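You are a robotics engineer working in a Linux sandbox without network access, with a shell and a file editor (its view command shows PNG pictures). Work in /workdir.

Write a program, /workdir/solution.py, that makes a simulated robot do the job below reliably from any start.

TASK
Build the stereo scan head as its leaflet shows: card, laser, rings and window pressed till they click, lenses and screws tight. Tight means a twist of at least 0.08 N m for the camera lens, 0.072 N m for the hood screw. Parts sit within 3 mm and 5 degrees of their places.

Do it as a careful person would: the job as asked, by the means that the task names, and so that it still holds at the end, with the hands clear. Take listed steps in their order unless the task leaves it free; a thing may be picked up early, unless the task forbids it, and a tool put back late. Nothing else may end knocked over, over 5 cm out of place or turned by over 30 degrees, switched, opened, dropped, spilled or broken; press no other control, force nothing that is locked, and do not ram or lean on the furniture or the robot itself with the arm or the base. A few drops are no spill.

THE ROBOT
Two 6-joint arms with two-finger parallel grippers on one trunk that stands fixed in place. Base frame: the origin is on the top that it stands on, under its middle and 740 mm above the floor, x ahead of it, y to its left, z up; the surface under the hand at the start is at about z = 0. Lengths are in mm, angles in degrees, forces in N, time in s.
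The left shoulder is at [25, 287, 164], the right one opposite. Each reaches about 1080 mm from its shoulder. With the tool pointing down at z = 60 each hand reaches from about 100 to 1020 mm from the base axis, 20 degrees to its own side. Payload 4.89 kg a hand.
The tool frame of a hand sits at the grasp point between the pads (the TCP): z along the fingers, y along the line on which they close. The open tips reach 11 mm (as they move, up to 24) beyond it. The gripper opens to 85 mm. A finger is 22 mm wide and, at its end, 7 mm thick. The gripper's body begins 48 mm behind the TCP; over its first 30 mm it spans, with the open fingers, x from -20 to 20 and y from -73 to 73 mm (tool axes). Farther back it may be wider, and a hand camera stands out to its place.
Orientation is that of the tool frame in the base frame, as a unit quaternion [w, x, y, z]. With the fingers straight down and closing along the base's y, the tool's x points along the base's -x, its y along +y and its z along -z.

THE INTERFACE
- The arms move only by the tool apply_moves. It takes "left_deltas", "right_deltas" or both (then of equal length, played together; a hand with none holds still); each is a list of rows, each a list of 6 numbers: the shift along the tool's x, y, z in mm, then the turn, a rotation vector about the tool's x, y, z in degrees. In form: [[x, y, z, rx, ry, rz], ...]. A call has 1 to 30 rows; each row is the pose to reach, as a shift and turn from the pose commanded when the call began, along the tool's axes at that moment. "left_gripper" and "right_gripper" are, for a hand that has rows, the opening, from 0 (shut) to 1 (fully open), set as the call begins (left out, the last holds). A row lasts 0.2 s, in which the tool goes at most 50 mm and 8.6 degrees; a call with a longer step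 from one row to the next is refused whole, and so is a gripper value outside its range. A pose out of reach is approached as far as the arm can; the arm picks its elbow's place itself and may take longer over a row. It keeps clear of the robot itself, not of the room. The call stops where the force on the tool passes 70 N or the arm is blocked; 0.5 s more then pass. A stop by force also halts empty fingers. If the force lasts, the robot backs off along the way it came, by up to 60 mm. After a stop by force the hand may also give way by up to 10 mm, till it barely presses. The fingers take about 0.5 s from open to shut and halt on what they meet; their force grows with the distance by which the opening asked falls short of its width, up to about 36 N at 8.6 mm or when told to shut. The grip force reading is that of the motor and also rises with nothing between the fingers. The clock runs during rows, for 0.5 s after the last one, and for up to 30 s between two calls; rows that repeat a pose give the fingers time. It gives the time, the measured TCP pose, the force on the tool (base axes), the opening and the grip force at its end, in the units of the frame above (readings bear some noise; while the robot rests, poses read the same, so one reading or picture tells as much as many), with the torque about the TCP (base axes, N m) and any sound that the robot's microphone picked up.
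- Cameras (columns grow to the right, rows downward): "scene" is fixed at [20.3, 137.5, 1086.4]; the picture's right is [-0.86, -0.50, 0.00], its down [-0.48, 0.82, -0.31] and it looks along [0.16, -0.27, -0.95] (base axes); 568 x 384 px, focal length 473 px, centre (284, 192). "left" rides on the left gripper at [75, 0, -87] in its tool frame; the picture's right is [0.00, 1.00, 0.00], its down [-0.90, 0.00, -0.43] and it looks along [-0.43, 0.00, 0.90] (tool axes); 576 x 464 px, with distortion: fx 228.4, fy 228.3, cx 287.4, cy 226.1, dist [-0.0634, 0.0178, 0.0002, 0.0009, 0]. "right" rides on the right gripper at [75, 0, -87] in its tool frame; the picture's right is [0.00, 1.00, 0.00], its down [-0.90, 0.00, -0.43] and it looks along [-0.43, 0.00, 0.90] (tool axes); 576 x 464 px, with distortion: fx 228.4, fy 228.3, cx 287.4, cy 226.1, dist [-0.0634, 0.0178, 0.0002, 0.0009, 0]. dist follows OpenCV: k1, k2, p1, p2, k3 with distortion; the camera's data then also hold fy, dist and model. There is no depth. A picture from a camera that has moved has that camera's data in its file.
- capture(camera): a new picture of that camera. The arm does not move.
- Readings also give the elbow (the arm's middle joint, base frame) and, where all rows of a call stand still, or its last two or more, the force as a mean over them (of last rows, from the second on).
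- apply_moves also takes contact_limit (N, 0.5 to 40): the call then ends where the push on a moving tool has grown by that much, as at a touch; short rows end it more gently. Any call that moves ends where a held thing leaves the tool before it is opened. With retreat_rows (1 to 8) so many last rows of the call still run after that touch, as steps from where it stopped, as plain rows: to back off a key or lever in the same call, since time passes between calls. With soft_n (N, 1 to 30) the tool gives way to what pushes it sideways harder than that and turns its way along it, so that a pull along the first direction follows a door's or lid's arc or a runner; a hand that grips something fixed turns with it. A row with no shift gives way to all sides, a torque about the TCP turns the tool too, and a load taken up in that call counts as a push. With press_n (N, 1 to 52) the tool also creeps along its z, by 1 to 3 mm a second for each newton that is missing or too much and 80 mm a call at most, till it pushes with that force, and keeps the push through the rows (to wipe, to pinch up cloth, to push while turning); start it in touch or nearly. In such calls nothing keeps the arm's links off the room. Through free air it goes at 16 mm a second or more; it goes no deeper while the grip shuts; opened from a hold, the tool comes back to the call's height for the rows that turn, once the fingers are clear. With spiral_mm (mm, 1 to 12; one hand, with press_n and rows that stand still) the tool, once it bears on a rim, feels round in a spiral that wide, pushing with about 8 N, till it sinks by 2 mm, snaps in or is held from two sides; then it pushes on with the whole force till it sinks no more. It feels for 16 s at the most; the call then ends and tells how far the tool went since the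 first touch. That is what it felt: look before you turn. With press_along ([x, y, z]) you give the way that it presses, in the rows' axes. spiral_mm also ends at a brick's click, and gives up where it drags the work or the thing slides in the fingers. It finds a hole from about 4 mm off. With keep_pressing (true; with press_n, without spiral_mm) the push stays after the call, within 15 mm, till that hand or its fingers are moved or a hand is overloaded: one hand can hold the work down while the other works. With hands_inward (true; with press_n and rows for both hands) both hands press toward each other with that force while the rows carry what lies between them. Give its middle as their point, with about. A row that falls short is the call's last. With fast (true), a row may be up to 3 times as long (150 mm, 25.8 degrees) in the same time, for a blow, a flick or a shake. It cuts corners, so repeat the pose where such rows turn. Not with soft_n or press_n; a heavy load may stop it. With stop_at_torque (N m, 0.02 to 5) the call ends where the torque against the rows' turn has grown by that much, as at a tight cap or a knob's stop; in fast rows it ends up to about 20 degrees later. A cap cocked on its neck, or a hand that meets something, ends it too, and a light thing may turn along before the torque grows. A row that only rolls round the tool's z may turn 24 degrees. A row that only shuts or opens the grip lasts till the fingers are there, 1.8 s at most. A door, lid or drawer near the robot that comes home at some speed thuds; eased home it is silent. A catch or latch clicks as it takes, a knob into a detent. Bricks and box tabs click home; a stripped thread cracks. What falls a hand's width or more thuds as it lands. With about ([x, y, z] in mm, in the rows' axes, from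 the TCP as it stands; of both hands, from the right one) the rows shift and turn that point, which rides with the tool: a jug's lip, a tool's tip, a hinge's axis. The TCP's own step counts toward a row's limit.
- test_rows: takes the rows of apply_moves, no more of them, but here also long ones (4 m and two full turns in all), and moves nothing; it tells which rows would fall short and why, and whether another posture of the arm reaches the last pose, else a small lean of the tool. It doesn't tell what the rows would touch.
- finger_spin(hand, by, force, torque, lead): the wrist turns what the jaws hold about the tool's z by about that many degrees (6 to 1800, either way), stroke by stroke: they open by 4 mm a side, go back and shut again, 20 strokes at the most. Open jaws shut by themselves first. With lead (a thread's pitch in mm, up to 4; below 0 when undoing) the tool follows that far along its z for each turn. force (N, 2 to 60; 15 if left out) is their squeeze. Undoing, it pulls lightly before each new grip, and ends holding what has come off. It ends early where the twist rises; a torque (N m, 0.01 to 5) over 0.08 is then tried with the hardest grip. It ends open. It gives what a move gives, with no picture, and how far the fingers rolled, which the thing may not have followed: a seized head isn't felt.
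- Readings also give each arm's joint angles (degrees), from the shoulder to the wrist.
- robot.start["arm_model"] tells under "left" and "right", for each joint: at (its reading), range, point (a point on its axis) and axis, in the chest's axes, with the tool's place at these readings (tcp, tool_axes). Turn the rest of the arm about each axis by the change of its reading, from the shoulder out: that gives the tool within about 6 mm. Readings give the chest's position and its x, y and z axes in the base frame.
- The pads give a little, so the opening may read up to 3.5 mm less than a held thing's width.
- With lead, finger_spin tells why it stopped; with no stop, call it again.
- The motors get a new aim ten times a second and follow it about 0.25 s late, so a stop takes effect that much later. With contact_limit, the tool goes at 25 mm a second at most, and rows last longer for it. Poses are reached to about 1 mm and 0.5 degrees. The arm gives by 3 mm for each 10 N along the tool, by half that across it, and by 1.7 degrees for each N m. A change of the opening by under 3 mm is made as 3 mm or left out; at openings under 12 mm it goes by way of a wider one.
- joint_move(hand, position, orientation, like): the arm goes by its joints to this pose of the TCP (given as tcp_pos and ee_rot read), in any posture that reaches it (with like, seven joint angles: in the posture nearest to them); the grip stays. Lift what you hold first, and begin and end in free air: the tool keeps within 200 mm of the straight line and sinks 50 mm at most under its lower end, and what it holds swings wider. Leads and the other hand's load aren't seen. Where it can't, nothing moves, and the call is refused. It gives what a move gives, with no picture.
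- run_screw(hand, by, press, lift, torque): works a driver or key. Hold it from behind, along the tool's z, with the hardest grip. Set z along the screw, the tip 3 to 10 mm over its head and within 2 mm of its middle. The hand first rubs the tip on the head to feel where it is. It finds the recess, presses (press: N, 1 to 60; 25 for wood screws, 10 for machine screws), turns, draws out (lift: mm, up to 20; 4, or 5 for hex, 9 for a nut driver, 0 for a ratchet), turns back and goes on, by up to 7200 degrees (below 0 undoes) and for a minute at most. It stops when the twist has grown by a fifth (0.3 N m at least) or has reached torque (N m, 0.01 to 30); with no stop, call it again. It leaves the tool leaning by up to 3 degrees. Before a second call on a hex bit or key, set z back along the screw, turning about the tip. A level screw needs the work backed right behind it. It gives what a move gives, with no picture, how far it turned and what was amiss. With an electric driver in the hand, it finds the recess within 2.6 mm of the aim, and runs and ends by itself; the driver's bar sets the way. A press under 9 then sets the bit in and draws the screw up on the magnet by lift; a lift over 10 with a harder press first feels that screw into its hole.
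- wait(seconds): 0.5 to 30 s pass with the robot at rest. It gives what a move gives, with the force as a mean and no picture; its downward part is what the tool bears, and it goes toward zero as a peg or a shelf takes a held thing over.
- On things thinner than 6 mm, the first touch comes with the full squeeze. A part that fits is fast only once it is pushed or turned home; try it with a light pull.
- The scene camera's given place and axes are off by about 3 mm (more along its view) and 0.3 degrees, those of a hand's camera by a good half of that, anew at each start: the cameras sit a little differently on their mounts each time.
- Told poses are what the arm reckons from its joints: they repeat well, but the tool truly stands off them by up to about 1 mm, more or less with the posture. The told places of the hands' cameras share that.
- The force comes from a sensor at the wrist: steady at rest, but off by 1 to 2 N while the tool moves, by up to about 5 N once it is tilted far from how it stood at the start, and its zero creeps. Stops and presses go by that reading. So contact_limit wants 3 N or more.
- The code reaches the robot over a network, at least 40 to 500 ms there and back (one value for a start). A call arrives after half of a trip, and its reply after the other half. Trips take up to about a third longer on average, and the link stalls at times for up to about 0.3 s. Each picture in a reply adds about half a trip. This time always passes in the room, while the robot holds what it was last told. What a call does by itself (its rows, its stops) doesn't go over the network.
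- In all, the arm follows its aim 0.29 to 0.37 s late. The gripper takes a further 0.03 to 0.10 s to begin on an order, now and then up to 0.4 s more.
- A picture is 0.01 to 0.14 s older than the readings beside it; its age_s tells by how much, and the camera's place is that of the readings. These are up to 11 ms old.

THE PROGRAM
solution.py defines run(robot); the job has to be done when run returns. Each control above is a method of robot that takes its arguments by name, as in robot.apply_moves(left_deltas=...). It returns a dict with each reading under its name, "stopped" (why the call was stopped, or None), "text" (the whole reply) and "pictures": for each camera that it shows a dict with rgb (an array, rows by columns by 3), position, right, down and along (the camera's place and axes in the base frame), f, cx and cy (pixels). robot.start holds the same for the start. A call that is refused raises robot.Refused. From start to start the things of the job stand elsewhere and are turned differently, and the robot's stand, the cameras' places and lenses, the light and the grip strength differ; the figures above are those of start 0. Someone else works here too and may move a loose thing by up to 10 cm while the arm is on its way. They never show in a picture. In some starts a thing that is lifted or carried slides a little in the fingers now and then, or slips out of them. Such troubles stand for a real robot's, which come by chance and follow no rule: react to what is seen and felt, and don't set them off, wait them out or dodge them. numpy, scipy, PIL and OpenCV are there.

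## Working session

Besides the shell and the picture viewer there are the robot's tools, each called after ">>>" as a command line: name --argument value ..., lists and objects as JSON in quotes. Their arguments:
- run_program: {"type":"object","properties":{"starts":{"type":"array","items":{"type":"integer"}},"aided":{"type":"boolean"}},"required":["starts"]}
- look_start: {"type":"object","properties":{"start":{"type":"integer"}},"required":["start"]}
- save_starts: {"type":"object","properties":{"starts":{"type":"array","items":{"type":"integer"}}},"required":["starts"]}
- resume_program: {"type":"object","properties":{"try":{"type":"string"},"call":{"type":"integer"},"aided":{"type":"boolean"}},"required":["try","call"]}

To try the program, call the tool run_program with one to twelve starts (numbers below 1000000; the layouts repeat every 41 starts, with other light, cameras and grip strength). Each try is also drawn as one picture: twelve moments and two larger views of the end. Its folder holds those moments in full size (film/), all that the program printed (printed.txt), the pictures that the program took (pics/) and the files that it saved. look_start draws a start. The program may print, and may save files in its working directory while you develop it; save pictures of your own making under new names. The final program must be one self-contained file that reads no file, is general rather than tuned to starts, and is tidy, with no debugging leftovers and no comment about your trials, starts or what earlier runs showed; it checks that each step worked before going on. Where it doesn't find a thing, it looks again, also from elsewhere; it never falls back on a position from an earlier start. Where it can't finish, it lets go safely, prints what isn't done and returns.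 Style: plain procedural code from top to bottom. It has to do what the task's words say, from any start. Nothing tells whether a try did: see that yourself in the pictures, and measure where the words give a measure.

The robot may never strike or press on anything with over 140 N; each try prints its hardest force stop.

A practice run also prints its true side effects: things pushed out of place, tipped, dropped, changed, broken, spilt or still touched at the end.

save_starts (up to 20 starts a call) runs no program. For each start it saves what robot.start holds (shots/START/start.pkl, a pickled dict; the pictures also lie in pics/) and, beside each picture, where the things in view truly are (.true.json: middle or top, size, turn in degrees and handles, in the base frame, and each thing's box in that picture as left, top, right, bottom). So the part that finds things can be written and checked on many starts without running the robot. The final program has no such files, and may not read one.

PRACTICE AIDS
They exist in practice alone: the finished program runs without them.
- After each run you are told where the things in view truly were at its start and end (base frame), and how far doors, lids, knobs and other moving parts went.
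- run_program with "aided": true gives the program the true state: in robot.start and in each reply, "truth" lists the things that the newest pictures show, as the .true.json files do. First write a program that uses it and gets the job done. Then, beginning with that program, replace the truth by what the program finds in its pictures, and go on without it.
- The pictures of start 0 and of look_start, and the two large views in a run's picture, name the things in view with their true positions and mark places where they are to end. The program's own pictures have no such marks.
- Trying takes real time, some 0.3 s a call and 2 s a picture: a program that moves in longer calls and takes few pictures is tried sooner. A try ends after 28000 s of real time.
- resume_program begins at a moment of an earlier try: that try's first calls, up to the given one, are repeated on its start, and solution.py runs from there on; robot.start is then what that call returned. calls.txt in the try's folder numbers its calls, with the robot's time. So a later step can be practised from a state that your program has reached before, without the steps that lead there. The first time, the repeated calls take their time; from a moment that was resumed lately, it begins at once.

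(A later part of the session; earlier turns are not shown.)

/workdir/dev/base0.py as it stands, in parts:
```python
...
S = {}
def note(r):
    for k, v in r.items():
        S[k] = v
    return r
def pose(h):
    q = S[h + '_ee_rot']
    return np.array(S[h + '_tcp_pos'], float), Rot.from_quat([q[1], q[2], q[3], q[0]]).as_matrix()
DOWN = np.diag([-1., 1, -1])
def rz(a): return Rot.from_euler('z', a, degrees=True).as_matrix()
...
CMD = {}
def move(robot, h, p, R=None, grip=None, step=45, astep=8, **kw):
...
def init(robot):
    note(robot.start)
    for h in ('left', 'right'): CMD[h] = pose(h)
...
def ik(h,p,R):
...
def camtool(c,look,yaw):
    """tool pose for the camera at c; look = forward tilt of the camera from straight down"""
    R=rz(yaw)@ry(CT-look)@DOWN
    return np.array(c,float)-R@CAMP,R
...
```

>>> run_program --starts '[8]' --aided true

```text
start 8: the program ran to its end; ended at 195 s after 159 calls; force stops 0; side effects: none; picture: runs/004_start8/film.png
truly, at the start (base frame, mm): scan head chassis middle [320.0, -96.0, 23.0], turned -91.0 degrees; copper heat sink middle [88.0, -236.0, 17.0], turned 144.0 degrees; camera module middle [248.0, 71.0, 18.0], turned -16.0 degrees; camera module middle [191.0, -19.0, 18.0], turned 64.0 degrees; scan head hood middle [405.0, -100.0, 25.0], turned -87.0 degrees; circuit card middle [435.0, -304.0, 22.0], turned -89.0 degrees; laser module middle [500.0, -240.0, 10.0], turned 157.0 degrees; camera lens middle [279.0, -256.0, 13.0], turned 112.0 degrees; camera lens middle [116.0, -101.0, 13.0], turned -50.0 degrees; hood screw middle [526.0, -360.0, 3.0], turned -134.0 degrees; lamp ring middle [535.0, 195.0, 6.0], turned -47.0 degrees; hood screw middle [511.0, -300.0, 3.0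], turned -179.0 degrees; lamp ring middle [128.0, 69.0, 6.0], turned 146.0 degrees; laser window middle [246.0, -193.0, 8.0], turned -149.0 degrees; scan head leaflet middle [642.0, -100.0, 133.0], turned -90.0 degrees; cross screwdriver middle [496.0, -64.0, 15.0], turned -82.0 degrees
truly, at the end (base frame, mm): scan head chassis middle [320.0, -96.0, 23.0], turned -91.0 degrees; copper heat sink middle [88.0, -236.0, 17.0], turned 144.0 degrees; camera module middle [248.0, 71.0, 18.0], turned -16.0 degrees; camera module middle [191.0, -19.0, 18.0], turned 64.0 degrees; scan head hood middle [405.0, -100.0, 25.0], turned -87.0 degrees; circuit card middle [435.0, -304.0, 22.0], turned -89.0 degrees; laser module middle [500.0, -240.0, 10.0], turned 157.0 degrees; camera lens middle [279.0, -256.0, 13.0], turned 112.0 degrees; camera lens middle [116.0, -101.0, 13.0], turned -50.0 degrees; hood screw middle [526.0, -360.0, 3.0], turned -134.0 degrees; lamp ring middle [535.0, 195.0, 6.0], turned -47.0 degrees; hood screw middle [511.0, -300.0, 3.0], turned -179.0 degrees; lamp ring middle [128.0, 69.0, 6.0], turned 146.0 degrees; laser window middle [246.0, -193.0, 8.0], turned -149.0 degrees; card and screw holder middle [413.0, -304.0, 8.0], turned -89.0 degrees; scan head leaflet middle [642.0, -100.0, 133.0], turned -90.0 degrees
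[{'name': 'scan head chassis', 'centre': [320.0, -96.0, 23.0], 'size': [234.0, 58.0, 46.0], 'yaw': -91.0, 'tilt': 0, 'foot_top_z': [0.0, 46.0]}, {'name': 'copper heat sink', 'centre': [88.0, -236.0, 17.0], 'size': [25.0, 25.0, 34.0], 'yaw': 144.0, 'tilt': 0, 'foot_top_z': [0.0, 34.0]}, {'name': 'camera module', 'centre': [248.0, 71.0, 18.0], 'size': [29.0, 29.0, 36.0], 'yaw': -16.0, 'tilt': 0, 'foot_top_z': [0.0, 36.0]}, {'name': 'camera module', 'centre': [191.0, -19.0, 18.0], 'size': [29.0, 29.0, 36.0], 'yaw': 64.0, 'tilt': 0, 'foot_top_z': [0.0, 36.0]}, {'name': 'scan head hood', 'centre': [405.0, -100.0, 25.0], 'size': [234.0, 58.0, 49.0], 'yaw': -87.0, 'tilt': 0, 'foot_top_z': [0.0, 49.0]}, {'name': 'circuit card', 'centre': [435.0, -304.0, 22.0], 'size': [80.0, 6.0, 37.0], 'yaw': -89.0, 'tilt': 2, 'foot_top_z': [4.0, 41.0]}, {'name': 'laser module', 'centre': [500.0, -240.0, 10.0], 'size': [20.0, 20.0, 42.0], 'yaw': 157.0, 'tilt': 90, 'foot_top_z': [0.0, 20.0]}, {'name': 'camera lens', 'centre': [279.0, -256.0, 13.0], 'size': [27.0, 27.0, 41.0], 'yaw': 112.0, 'tilt': 87, 'foot_top_z': [-1.0, 28.0]}, {'name': 'camera lens', 'centre': [116.0, -101.0, 13.0], 'size': [27.0, 27.0, 41.0], 'yaw': -50.0, 'tilt': 87, 'foot_top_z': [-1.0, 28.0]}, {'name': 'hood screw', 'centre': [526.0, -360.0, 3.0], 'size': [9.0, 9.0, 26.0], 'yaw': -134.0, 'tilt': 83, 'foot_top_z': [-3.0, 10.0]}, {'name': 'lamp ring', 'centre': [535.0, 195.0, 6.0], 'size': [52.0, 52.0, 12.0], 'yaw': -47.0, 'tilt': 0, 'foot_top_z': [0.0, 12.0]}, {'name': 'hood screw', 'centre': [511.0, -300.0, 3.0], 'size': [9.0, 9.0, 26.0], 'yaw': -179.0, 'tilt': 83, 'foot_top_z': [-4.0, 10.0]}, {'name': 'lamp ring', 'centre': [128.0, 69.0, 6.0], 'size': [52.0, 52.0, 12.0], 'yaw': 146.0, 'tilt': 0, 'foot_top_z': [0.0, 12.0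]}, {'name': 'laser window', 'centre': [246.0, -193.0, 8.0], 'size': [27.0, 27.0, 15.0], 'yaw': -149.0, 'tilt': 0, 'foot_top_z': [0.0, 15.0]}, {'name': 'scan head leaflet', 'centre': [642.0, -100.0, 133.0], 'size': [420.0, 193.0, 265.0], 'yaw': -90.0, 'tilt': 0, 'foot_top_z': [0.0, 265.0]}, {'name': 'cross screwdriver', 'centre': [496.0, -64.0, 15.0], 'size': [204.0, 34.0, 31.0], 'yaw': -82.0, 'tilt': 0, 'foot_top_z': [0.0, 31.0], 'handles': [[488.0, -8.0, 15.0]]}]
```

```bash
cd /workdir; cat > dev/vw.py <<'EOF'
import pickle,cv2,numpy as np
def grid(ims,n,path='/workdir/v/a.png'):
    h=max(i.shape[0] for i in ims); w=max(i.shape[1] for i in ims)
    ims=[cv2.copyMakeBorder(i,0,h-i.shape[0],0,w-i.shape[1],cv2.BORDER_CONSTANT) for i in ims]
    while len(ims)%n: ims.append(np.zeros_like(ims[0]))
    cv2.imwrite(path,np.vstack([np.hstack(ims[i:i+n]) for i in range(0,len(ims),n)])[...,::-1])
def proj(p,X):
    d=np.atleast_2d(X)-p['position']; z=d@p['along']; x=d@p['right']/z; y=d@p['down']/z
    if 'dist' in p:
        k1,k2,p1,p2,k3=p['dist']; r=x*x+y*y; g=1+k1*r+k2*r*r
        x,y=x*g+2*p1*x*y+p2*(r+2*x*x),y*g+p1*(r+2*y*y)+2*p2*x*y
    return np.stack([p['cx']+p['f']*x,p['cy']+p.get('fy',p['f'])*y],-1)
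def crop(p,X,half,s):
    u,v=proj(p,X)[0].round().astype(int)
    im=cv2.copyMakeBorder(p['rgb'],300,300,300,300,cv2.BORDER_CONSTANT)
    return cv2.resize(im[v+300-half:v+300+half,u+300-half:u+300+half],None,fx=s,fy=s,interpolation=cv2.INTER_CUBIC)
EOF
cd dev; python3 -c "
from vw import *
SH=pickle.load(open('../runs/004_start8/shots.pkl','rb'))
print([(i,s['tag']) for i,s in enumerate(SH)])
grid([s['pic']['rgb'][:330] for s in SH[:12]],3)
"
```

```text
[(0, 'big'), (1, 'big'), (2, 'big'), (3, 'big'), (4, 'big'), (5, 'big'), (6, 'big'), (7, 'big'), (8, 'big'), (9, 'big'), (10, 'big'), (11, 'big'), (12, 'cam'), (13, 'cam'), (14, 'cam'), (15, 'ring'), (16, 'ring'), (17, 'ring'), (18, 'driver'), (19, 'lens'), (20, 'lens'), (21, 'lens'), (22, 'lens'), (23, 'window'), (24, 'window'), (25, 'card'), (26, 'card'), (27, 'card'), (28, 'card'), (29, 'screw'), (30, 'screw'), (31, 'screw'), (32, 'laser'), (33, 'laser'), (34, 'laser'), (35, 'x'), (36, 'sink'), (37, 'sink'), (38, 'sink')]
```

View /workdir/v/a.png

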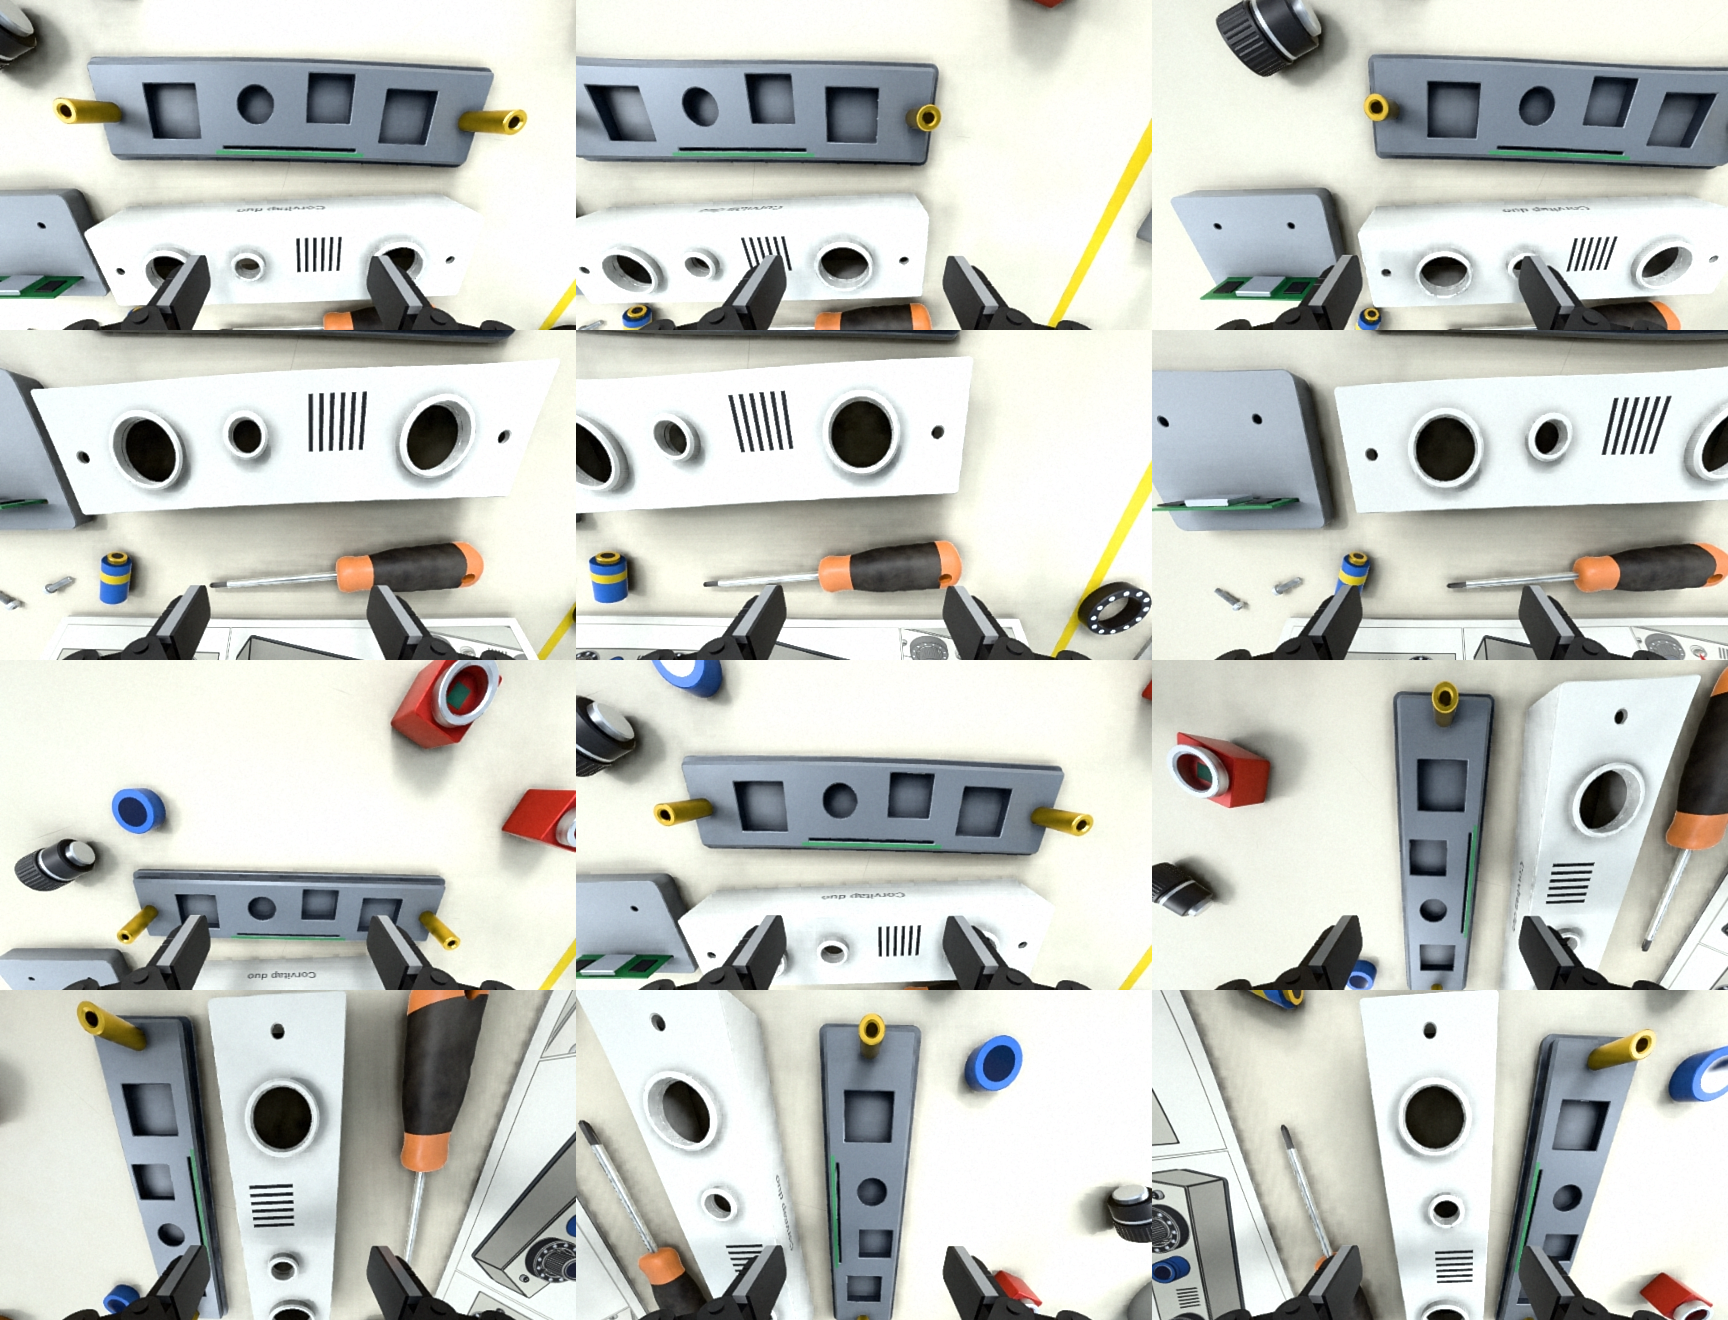

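```bash
cd /workdir/dev; python3 -c "
from vw import *
SH=pickle.load(open('../runs/004_start8/shots.pkl','rb'))
T=dict(cam=(248,71,18),ring=(535,195,6),lens=(279,-256,13),window=(246,-193,8),screw=(526,-360,3),laser=(500,-240,10),sink=(88,-236,17))
grid([crop(s['pic'],T[s['tag']],*((30,6) if s['tag']=='screw' else (60,3))) for s in SH if s['tag'] in T],5)
grid([crop(s['pic'],(425,-304,20),110,2) for s in SH if s['tag']=='card'],4,'/workdir/v/b.png')
"
```

```text
(no output)
```

View /workdir/v/a.png

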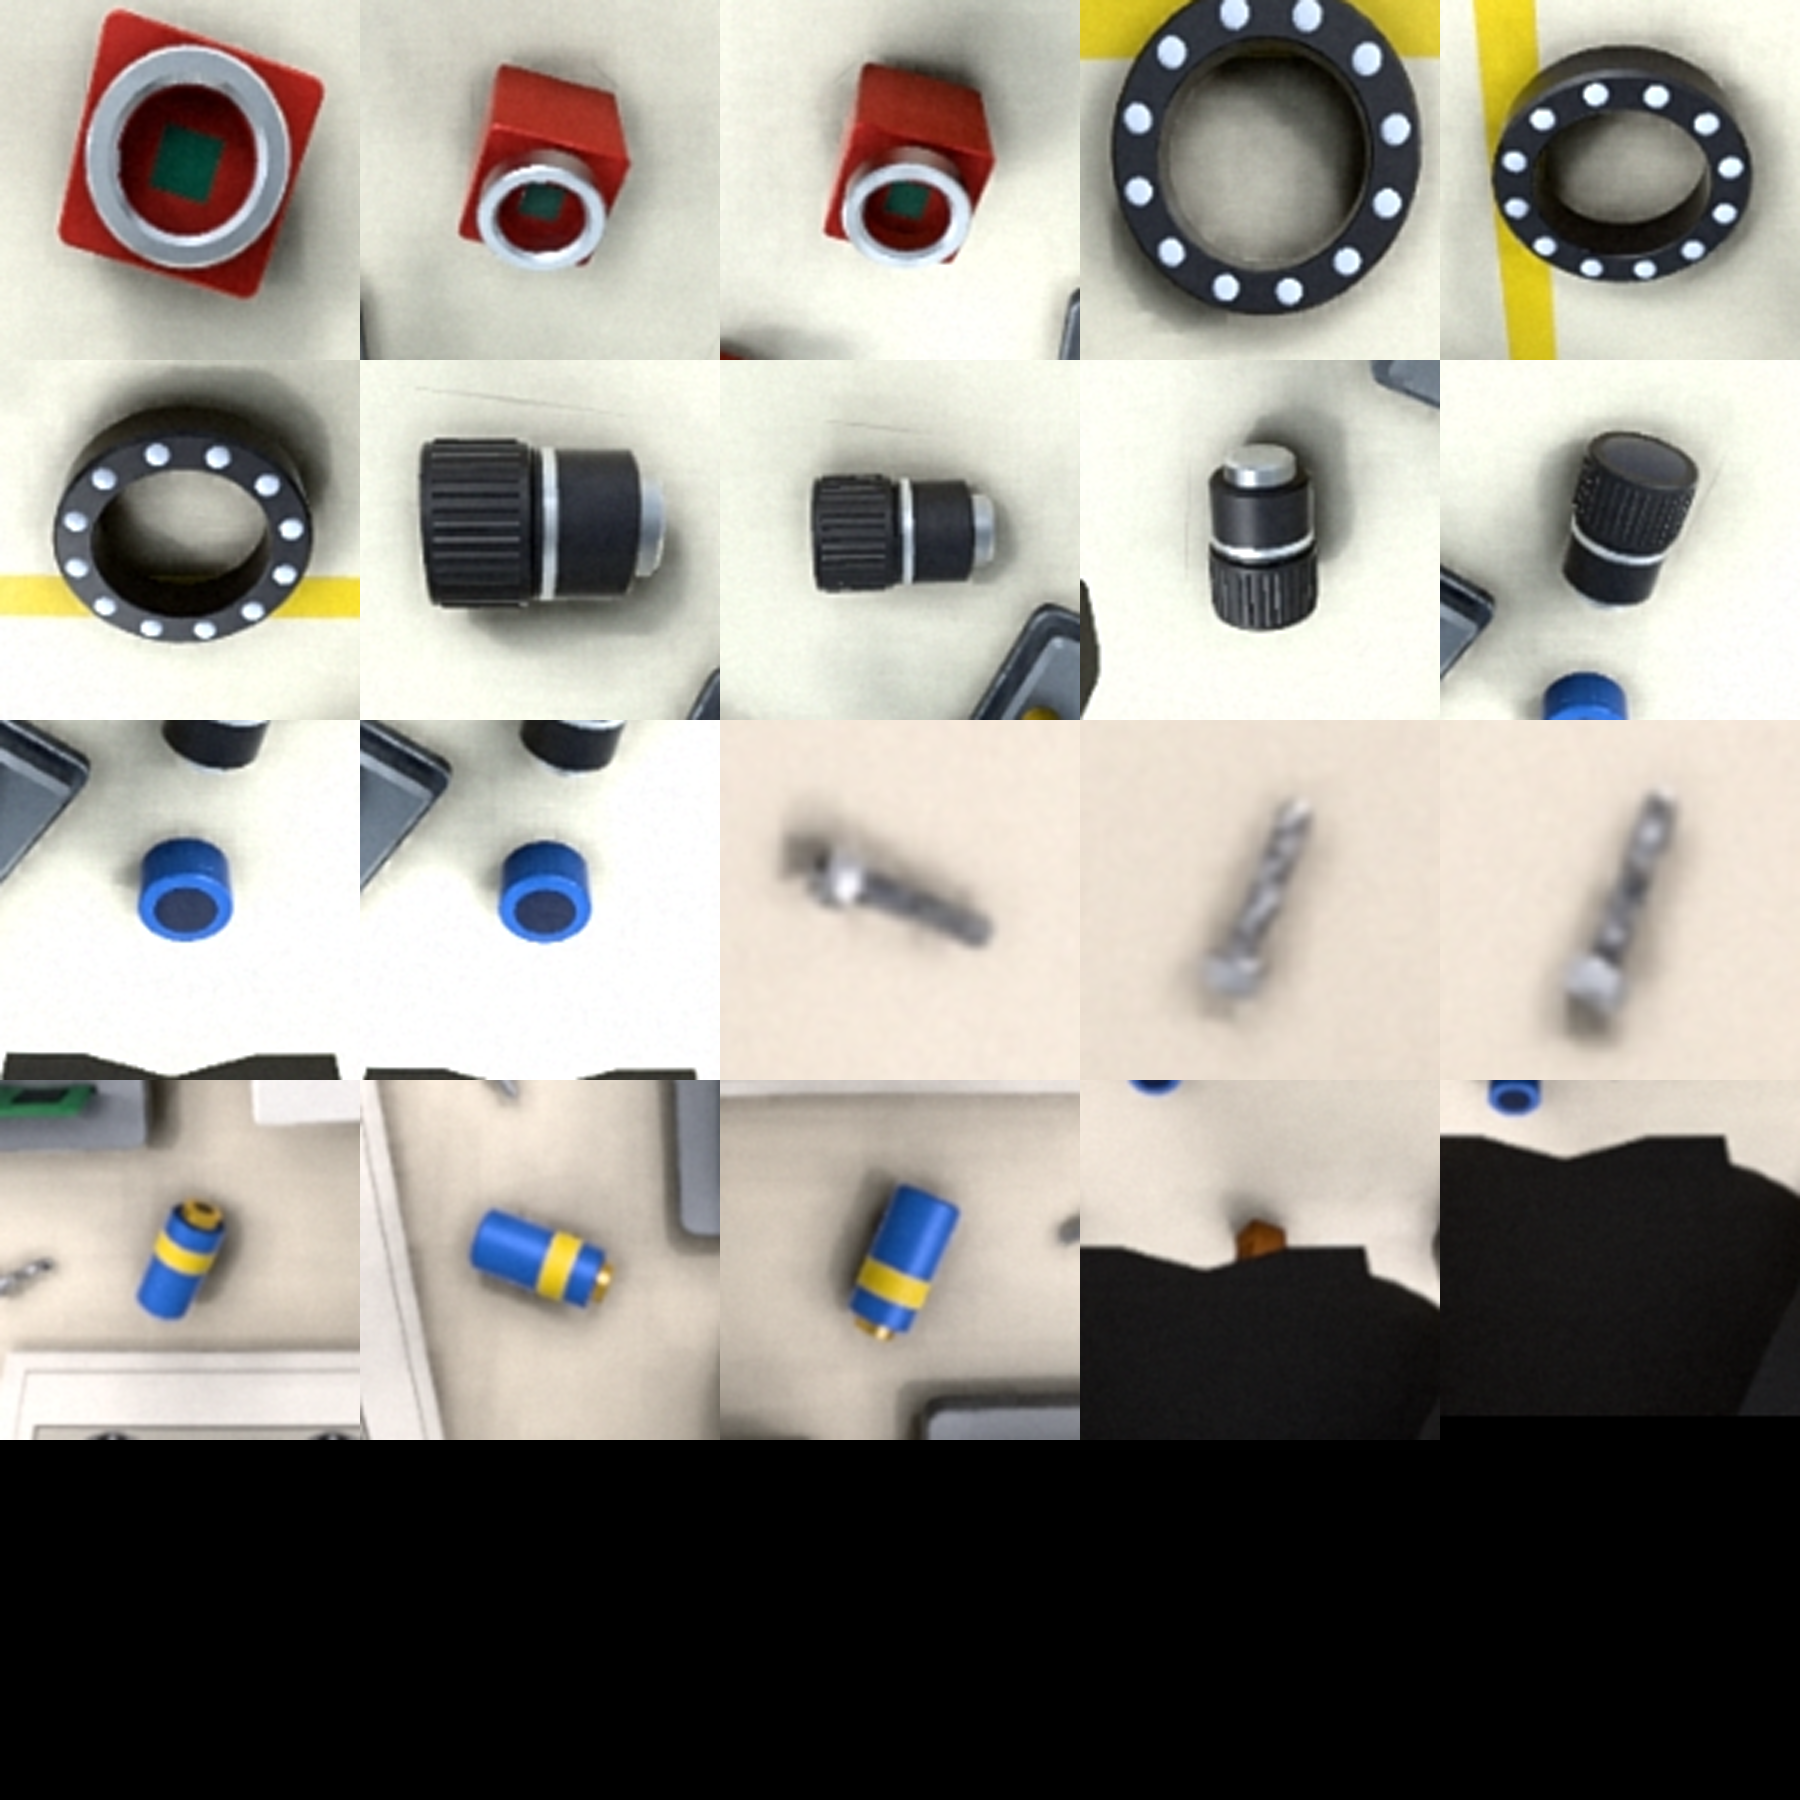

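View /workdir/v/b.png

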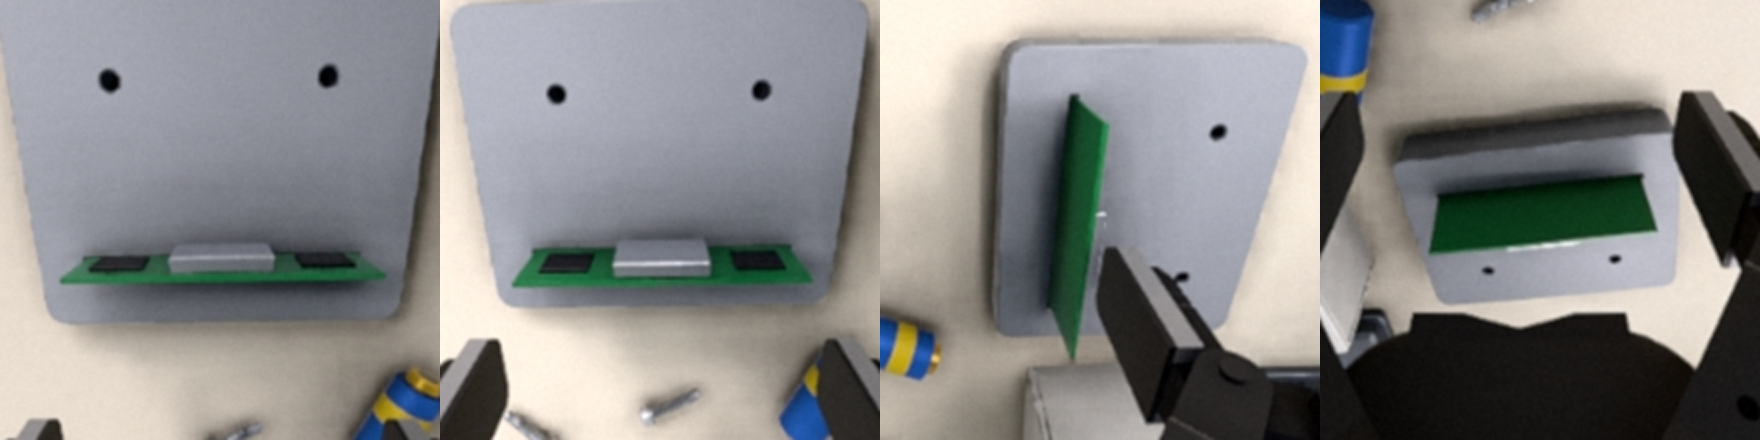

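```bash
cd /workdir/dev; cat > t.py <<'EOF'
exec(open('/workdir/dev/base0.py').read())
SH=pickle.load(open('../runs/004_start8/shots.pkl','rb'))
for i,s in enumerate(SH):
    if i<19 or 25<i<35: continue
    p,R=s['pose']; print(i,s['tag'],s['hand'],p,np.degrees(np.arctan2(-R[1,0],-R[0,0])).round(),R[2,2].round(3),ik(s['hand'],p,R))
EOF
python3 t.py; sed -n 85,110p ../runs/004_start8/calls.txt | tr '\n' ';'; ls ../runs/004_start8/
```

```text
19 lens left [ 348.6 -228.5   60.5] 22.0 -1.0 [ 55.09  37.56  82.84 120.35  89.9   77.24]
20 lens left [ 286.3 -252.8   74.8] 22.0 -1.0 [ 60.49  36.59  82.12 118.68  89.89  82.64]
21 lens left [ 292.1 -240.4   75.2] -68.0 -1.0 [ 59.58  35.41  84.09 119.39  89.95  -8.24]
22 lens left [ 297.6 -258.5   74.2] 125.0 -1.0 [  60.05   37.77   80.17  117.92   90.25 -175.24]
23 window left [ 295.2 -254.8   64.3] 125.0 -1.0 [  60.06   37.9    81.6   119.47   90.25 -175.22]
24 window left [ 294.2 -255.4   69.5] 124.0 -1.0 [  60.27   37.59   81.3   118.93   90.57 -175.43]
25 card right [ 480.2 -303.9   60.2] -0.0 -1.0 [ -2.46   6.09 130.43 136.51  90.    -2.34]
35 x right [ 434.2 -237.1  184.1] 174.0 -1.0 [   7.43   -8.7   122.49  113.86   90.25 -166.38]
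36 sink right [ 434.2 -237.2  179.9] 174.0 -1.0 [   7.42   -8.43  122.94  114.58   90.25 -166.39]
37 sink right [ 493.7 -243.9  147.3] 174.0 -1.0 [   5.59    1.55  119.04  120.56   90.23 -168.23]
38 sink right [ 471.1 -261.7  147.7] 84.0 -1.0 [  3.35  -2.45 122.94 120.49  90.   -80.33]
85 102.9 s apply_moves;86 106.2 s apply_moves;87 107.4 s apply_moves;88 107.6 s capture;89 109.1 s apply_moves;90 114.4 s apply_moves;91 115.6 s apply_moves;92 115.8 s capture;93 117.2 s apply_moves;94 118.2 s apply_moves;95 119.5 s apply_moves;96 119.7 s capture;97 121.0 s apply_moves;98 122.0 s apply_moves;99 123.3 s apply_moves;100 123.5 s capture;101 125.2 s apply_moves;102 126.5 s apply_moves;103 128.1 s apply_moves;104 129.2 s apply_moves;105 130.8 s apply_moves;106 131.8 s apply_moves;107 132.0 s capture;108 133.2 s apply_moves;109 134.2 s apply_moves;110 135.3 s apply_moves;calls.txt
film
film.png
pics
printed.txt
shots.pkl
solution.py
```

View /workdir/runs/004_start8/film.png

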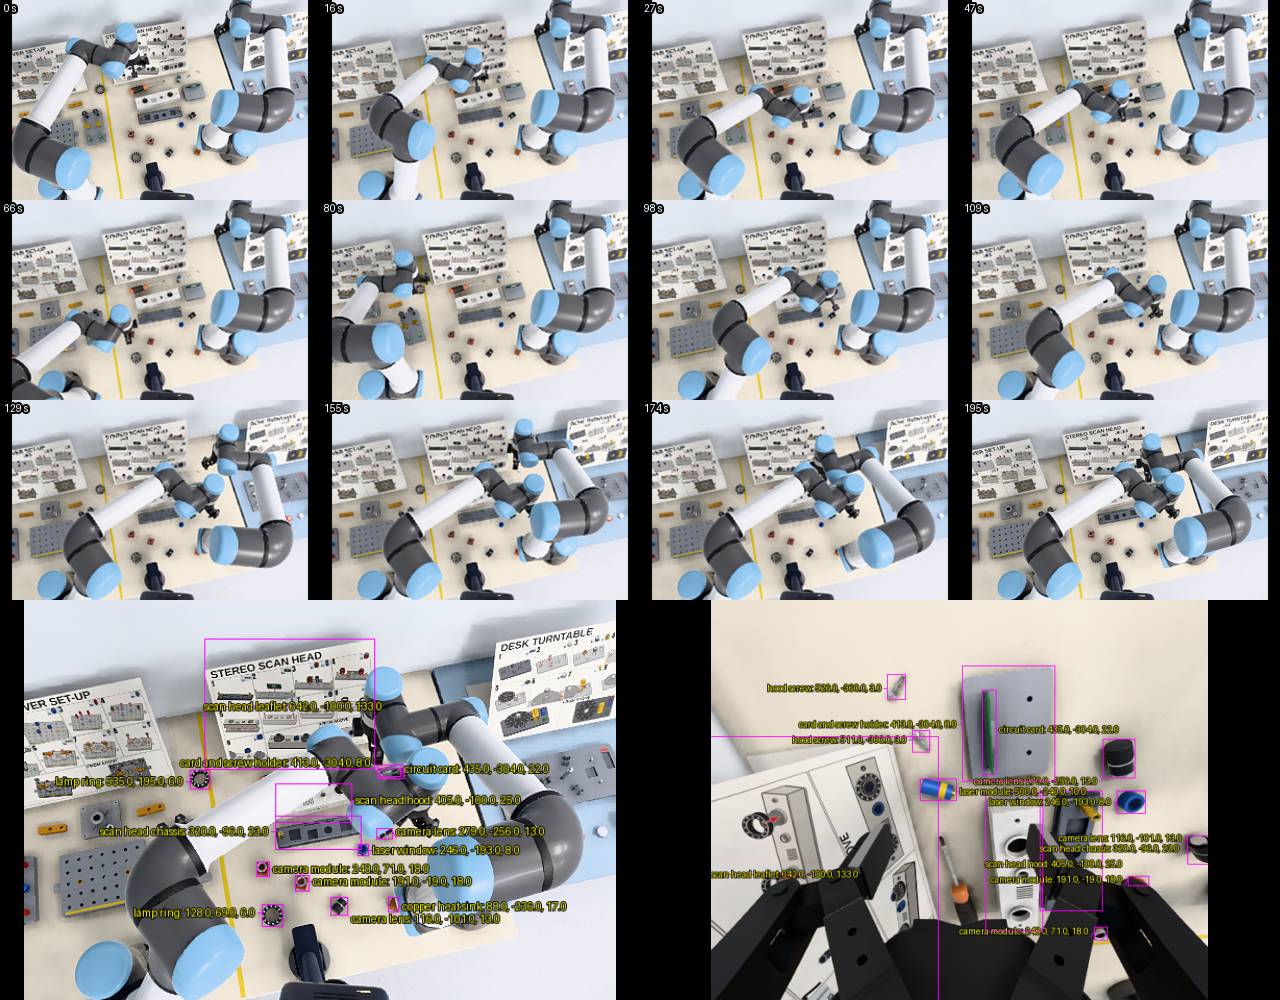

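```bash
cd /workdir
cat > dev/e3.py <<'EOF'
SH=[]
def shot(robot,h,tag):
    r=robot.capture(camera=h); p=r['pictures'][h]
    SH.append(dict(tag=tag,hand=h,pic=p,pose=pose(h),poses={k:pose(k) for k in CMD},q={k:S[k+'_joint angles'] for k in CMD}))
    pickle.dump(SH,open('shots.pkl','wb'))
def rowto(h,p,R):
    p0,R0=CMD[h]
    return list(R0.T@(np.array(p)-p0))+list(Rot.from_matrix(R0.T@R).as_rotvec(degrees=True))
def run(robot):
    init(robot)
    move(robot,'right',[400,-250,250],DOWN)
    # left looks horizontally at right gripper
    p,R=camtool([400,30,330],90,-90)
    move(robot,'left',[400,150,300],rz(-90)@DOWN); move(robot,'left',p,R); print(p,pose('left')[0])
    shot(robot,'left','side')
    move(robot,'right',[400,-250,250],rz(90)@DOWN); shot(robot,'left','front')
    move(robot,'right',[400,-250,250],rz(90)@DOWN,grip=0.35); move(robot,'right',[400,-250,250]); shot(robot,'left','front30')
    print(S['right_width'])
    move(robot,'right',[400,-250,250],rz(90)@DOWN,grip=0.); move(robot,'right',[400,-250,250]); shot(robot,'left','front0')
    print(S['right_width'],S['right_finger_force'])
    move(robot,'right',[400,-250,250],DOWN); shot(robot,'left','side0')
    # settle precision
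    for i in range(4):
        t=np.array([400+20*i,-250+11*i,200.]); move(robot,'right',t); a=pose('right')[0]-t
        move(robot,'right',t); b=pose('right')[0]-t
        note(robot.wait(seconds=1)); c=pose('right')[0]-t
        move(robot,'right',t-c); d=pose('right')[0]-t
        move(robot,'right',CMD['right'][0]-d); e=pose('right')[0]-t
        print(a,b,c,d,e)
    move(robot,'right',[400,-450,300],DOWN,grip=1)
    move(robot,'left',[400,150,300],rz(-90)@DOWN)
    p,R=camtool([150,300,300],60,-120); move(robot,'left',[350,150,300],rz(-120)@DOWN); 
    p,R=camtool([300,200,200],70,-145); move(robot,'left',p,R); print(p,pose('left')[0]); shot(robot,'left','trunk')
    p,R=camtool([350,0,200],70,-179); move(robot,'left',p,R); print(p,pose('left')[0]); shot(robot,'left','trunk')
    p,R=camtool([0,280,330],60,-90); move(robot,'left',[250,100,250],rz(-90)@DOWN)
    r=robot.test_rows(left_deltas=[rowto('left',[100,100,100],DOWN),rowto('left',[16,81,100],DOWN),rowto('left',[16,81,30],DOWN),rowto('left',[16,40,30],DOWN)])
    print({k:v for k,v in r.items()})
    r=robot.test_rows(left_deltas=[rowto('left',[400,-450,300],DOWN)])
    print({k:v for k,v in r.items()})
    move(robot,'left',[150,50,300],rz(-90)@DOWN)
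    p,R=camtool([30,170,330],30,-90); move(robot,'left',p,R); print(p,pose('left')[0],S['text'][:200]); shot(robot,'left','trunk')
EOF
cat dev/base0.py dev/e3.py > solution.py
```

```text
(no output)
```

>>> run_program --starts '[8]'

```text
start 8: the program ran to its end; ended at 64 s after 47 calls; force stops 0; side effects: none; picture: runs/005_start8/film.png
truly, at the start (base frame, mm): scan head chassis middle [320.0, -96.0, 23.0], turned -91.0 degrees; copper heat sink middle [88.0, -236.0, 17.0], turned 144.0 degrees; camera module middle [248.0, 71.0, 18.0], turned -16.0 degrees; camera module middle [191.0, -19.0, 18.0], turned 64.0 degrees; scan head hood middle [405.0, -100.0, 25.0], turned -87.0 degrees; circuit card middle [435.0, -304.0, 22.0], turned -89.0 degrees; laser module middle [500.0, -240.0, 10.0], turned 157.0 degrees; camera lens middle [279.0, -256.0, 13.0], turned 112.0 degrees; camera lens middle [116.0, -101.0, 13.0], turned -50.0 degrees; hood screw middle [526.0, -360.0, 3.0], turned -134.0 degrees; lamp ring middle [535.0, 195.0, 6.0], turned -47.0 degrees; hood screw middle [511.0, -300.0, 3.0], turned -179.0 degrees; lamp ring middle [128.0, 69.0, 6.0], turned 146.0 degrees; laser window middle [246.0, -193.0, 8.0], turned -149.0 degrees; scan head leaflet middle [642.0, -100.0, 133.0], turned -90.0 degrees; cross screwdriver middle [496.0, -64.0, 15.0], turned -82.0 degrees
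truly, at the end (base frame, mm): scan head chassis middle [320.0, -96.0, 23.0], turned -91.0 degrees; copper heat sink middle [88.0, -236.0, 17.0], turned 144.0 degrees; camera module middle [248.0, 71.0, 18.0], turned -16.0 degrees; camera module middle [191.0, -19.0, 18.0], turned 64.0 degrees; scan head hood middle [405.0, -100.0, 25.0], turned -87.0 degrees; circuit card middle [435.0, -304.0, 22.0], turned -89.0 degrees; laser module middle [500.0, -240.0, 10.0], turned 157.0 degrees; camera lens middle [279.0, -256.0, 13.0], turned 112.0 degrees; camera lens middle [116.0, -101.0, 13.0], turned -50.0 degrees; hood screw middle [526.0, -360.0, 3.0], turned -134.0 degrees; lamp ring middle [535.0, 195.0, 6.0], turned -47.0 degrees; hood screw middle [511.0, -300.0, 3.0], turned -179.0 degrees; lamp ring middle [128.0, 69.0, 6.0], turned 146.0 degrees; laser window middle [246.0, -193.0, 8.0], turned -149.0 degrees; roller middle [383.0, -615.0, 27.0], turned 0.0 degrees; card and screw holder middle [413.0, -304.0, 8.0], turned -89.0 degrees
[400.   -80.76 360.43] [400.3 -81.2 359.8]
30.0
0.0 30.4
[-0.5  0.1 -0.3] [-0.2  0.  -0.4] [-0.2  0.1 -0.4] [-0.1  0.2  0.5] [-0.1  0.1 -0.4]
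[ 0.2  0.4 -0.2] [ 0.2  0.3 -0.4] [ 0.2  0.3 -0.4] [ 0.  -0.5  0.6] [ 0.4  0.7 -0.4]
[-0.1  0.1 -0.5] [-0.2  0.2 -0.5] [-0.2  0.2 -0.5] [-0.2  0.1  0.6] [ 0.8  0.  -0.4]
[-0.4 -0.1 -0.2] [-0.4 -0.1 -0.2] [-0.4 -0.1 -0.2] [ 0.2 -0.3 -0.1] [ 0.2 -0.3 -0.1]
[206.22 134.33 190.72] [205.9 133.9 190.6]
[235.53  -2.   190.72] [235.3  -3.5 190.9]
{'stopped': None, 'text': "left hand would fall short: row 2, 3, 4 (row 2: the arm would meet the robot's body; short by 5.0 mm and 0.0 degrees; no clear posture reaches the last pose from here)", 'left hand would fall short': "row 2, 3, 4 (row 2: the arm would meet the robot's body; short by 5.0 mm and 0.0 degrees; no clear posture reaches the last pose from here)", 'pictures': {}}
{'stopped': None, 'text': 'left hand would fall short: row 1 (row 1: the arm would meet the other arm; short by 112.0 mm and 18.0 degrees; no clear posture reaches the last pose from here)', 'left hand would fall short': 'row 1 (row 1: the arm would meet the other arm; short by 112.0 mm and 18.0 degrees; no clear posture reaches the last pose from here)', 'pictures': {}}
[ 30.    88.26 249.3 ] [ 30.1  87.9 249.3] clock: 63.1
left_tcp_pos: [30.1, 87.9, 249.3]
left_ee_rot: [0.027, 0.706, 0.707, -0.027]
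left_ft_force: [-0.7, -0.1, -0.1]
left_wrist_torque: [0.0, -0.1, 0.01]
left_width: 85.2
left_finger_force: 0.1
```

```bash
cd /workdir/dev; python3 -c "
from vw import *
SH=pickle.load(open('../runs/005_start8/shots.pkl','rb'))
ims=[cv2.resize(s['pic']['rgb'][::-1,::-1][130:400,130:450],None,fx=1.75,fy=1.72) for s in SH[:5]]+[s['pic']['rgb'][::-1,::-1] for s in SH[5:]]
grid(ims,3)
"
```

```text
(no output)
```

View /workdir/v/a.png

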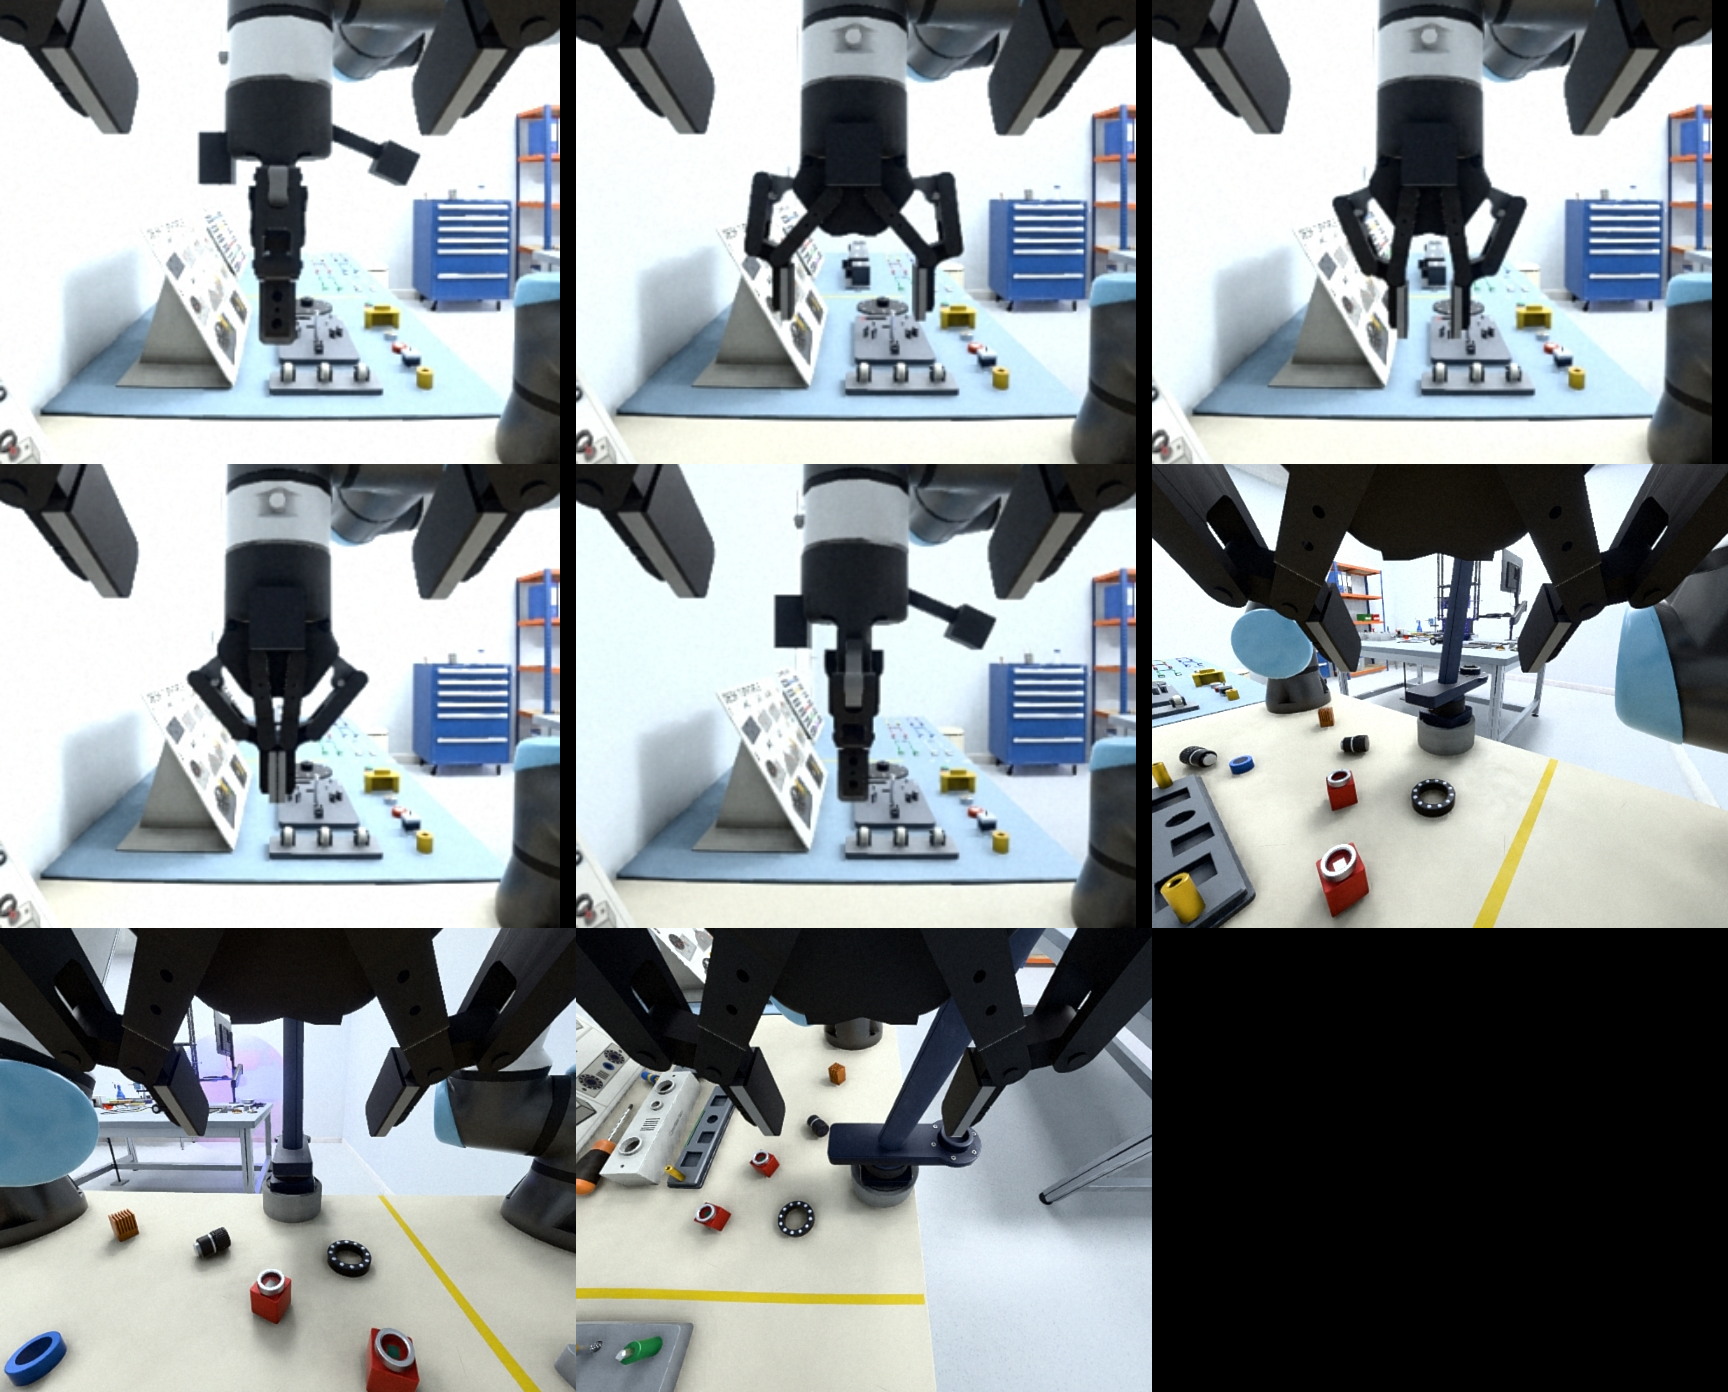

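```bash
cd /workdir/dev; cat >> vw.py <<'EOF'
from scipy.spatial.transform import Rotation as Rot
def rz(a): return Rot.from_euler('z', a, degrees=True).as_matrix()
def rect(p,o,ex,ey,xr,yr,s,tick=10):
    xs=np.arange(xr[0],xr[1],1/s); ys=np.arange(yr[1],yr[0],-1/s)
    X=np.array(o,float)+xs[None,:,None]*np.array(ex)+ys[:,None,None]*np.array(ey)
    uv=proj(p,X.reshape(-1,3)).reshape(len(ys),len(xs),2).astype(np.float32)
    im=cv2.remap(p['rgb'],uv[...,0],uv[...,1],cv2.INTER_CUBIC)
    if tick:
        for x in range(-300,300,tick):
            for y in range(-300,300,tick):
                if xr[0]<=x<xr[1] and yr[0]<y<=yr[1]: cv2.circle(im,(int((x-xr[0])*s),int((yr[1]-y)*s)),3 if (x%50==0 and y%50==0) else 1,(255,0,255),-1)
    return im
EOF
python3 -c "
from vw import *
SH=pickle.load(open('../runs/004_start8/shots.pkl','rb'))
R=rz(-91); R2=rz(-87)
grid([rect(SH[0]['pic'],(320,-96,14),R[:,0],R[:,1],(-125,125),(-35,35),7),rect(SH[3]['pic'],(405,-100,42),R2[:,0],R2[:,1],(-125,125),(-35,35),7)],1)
"
```

```text
(no output)
```

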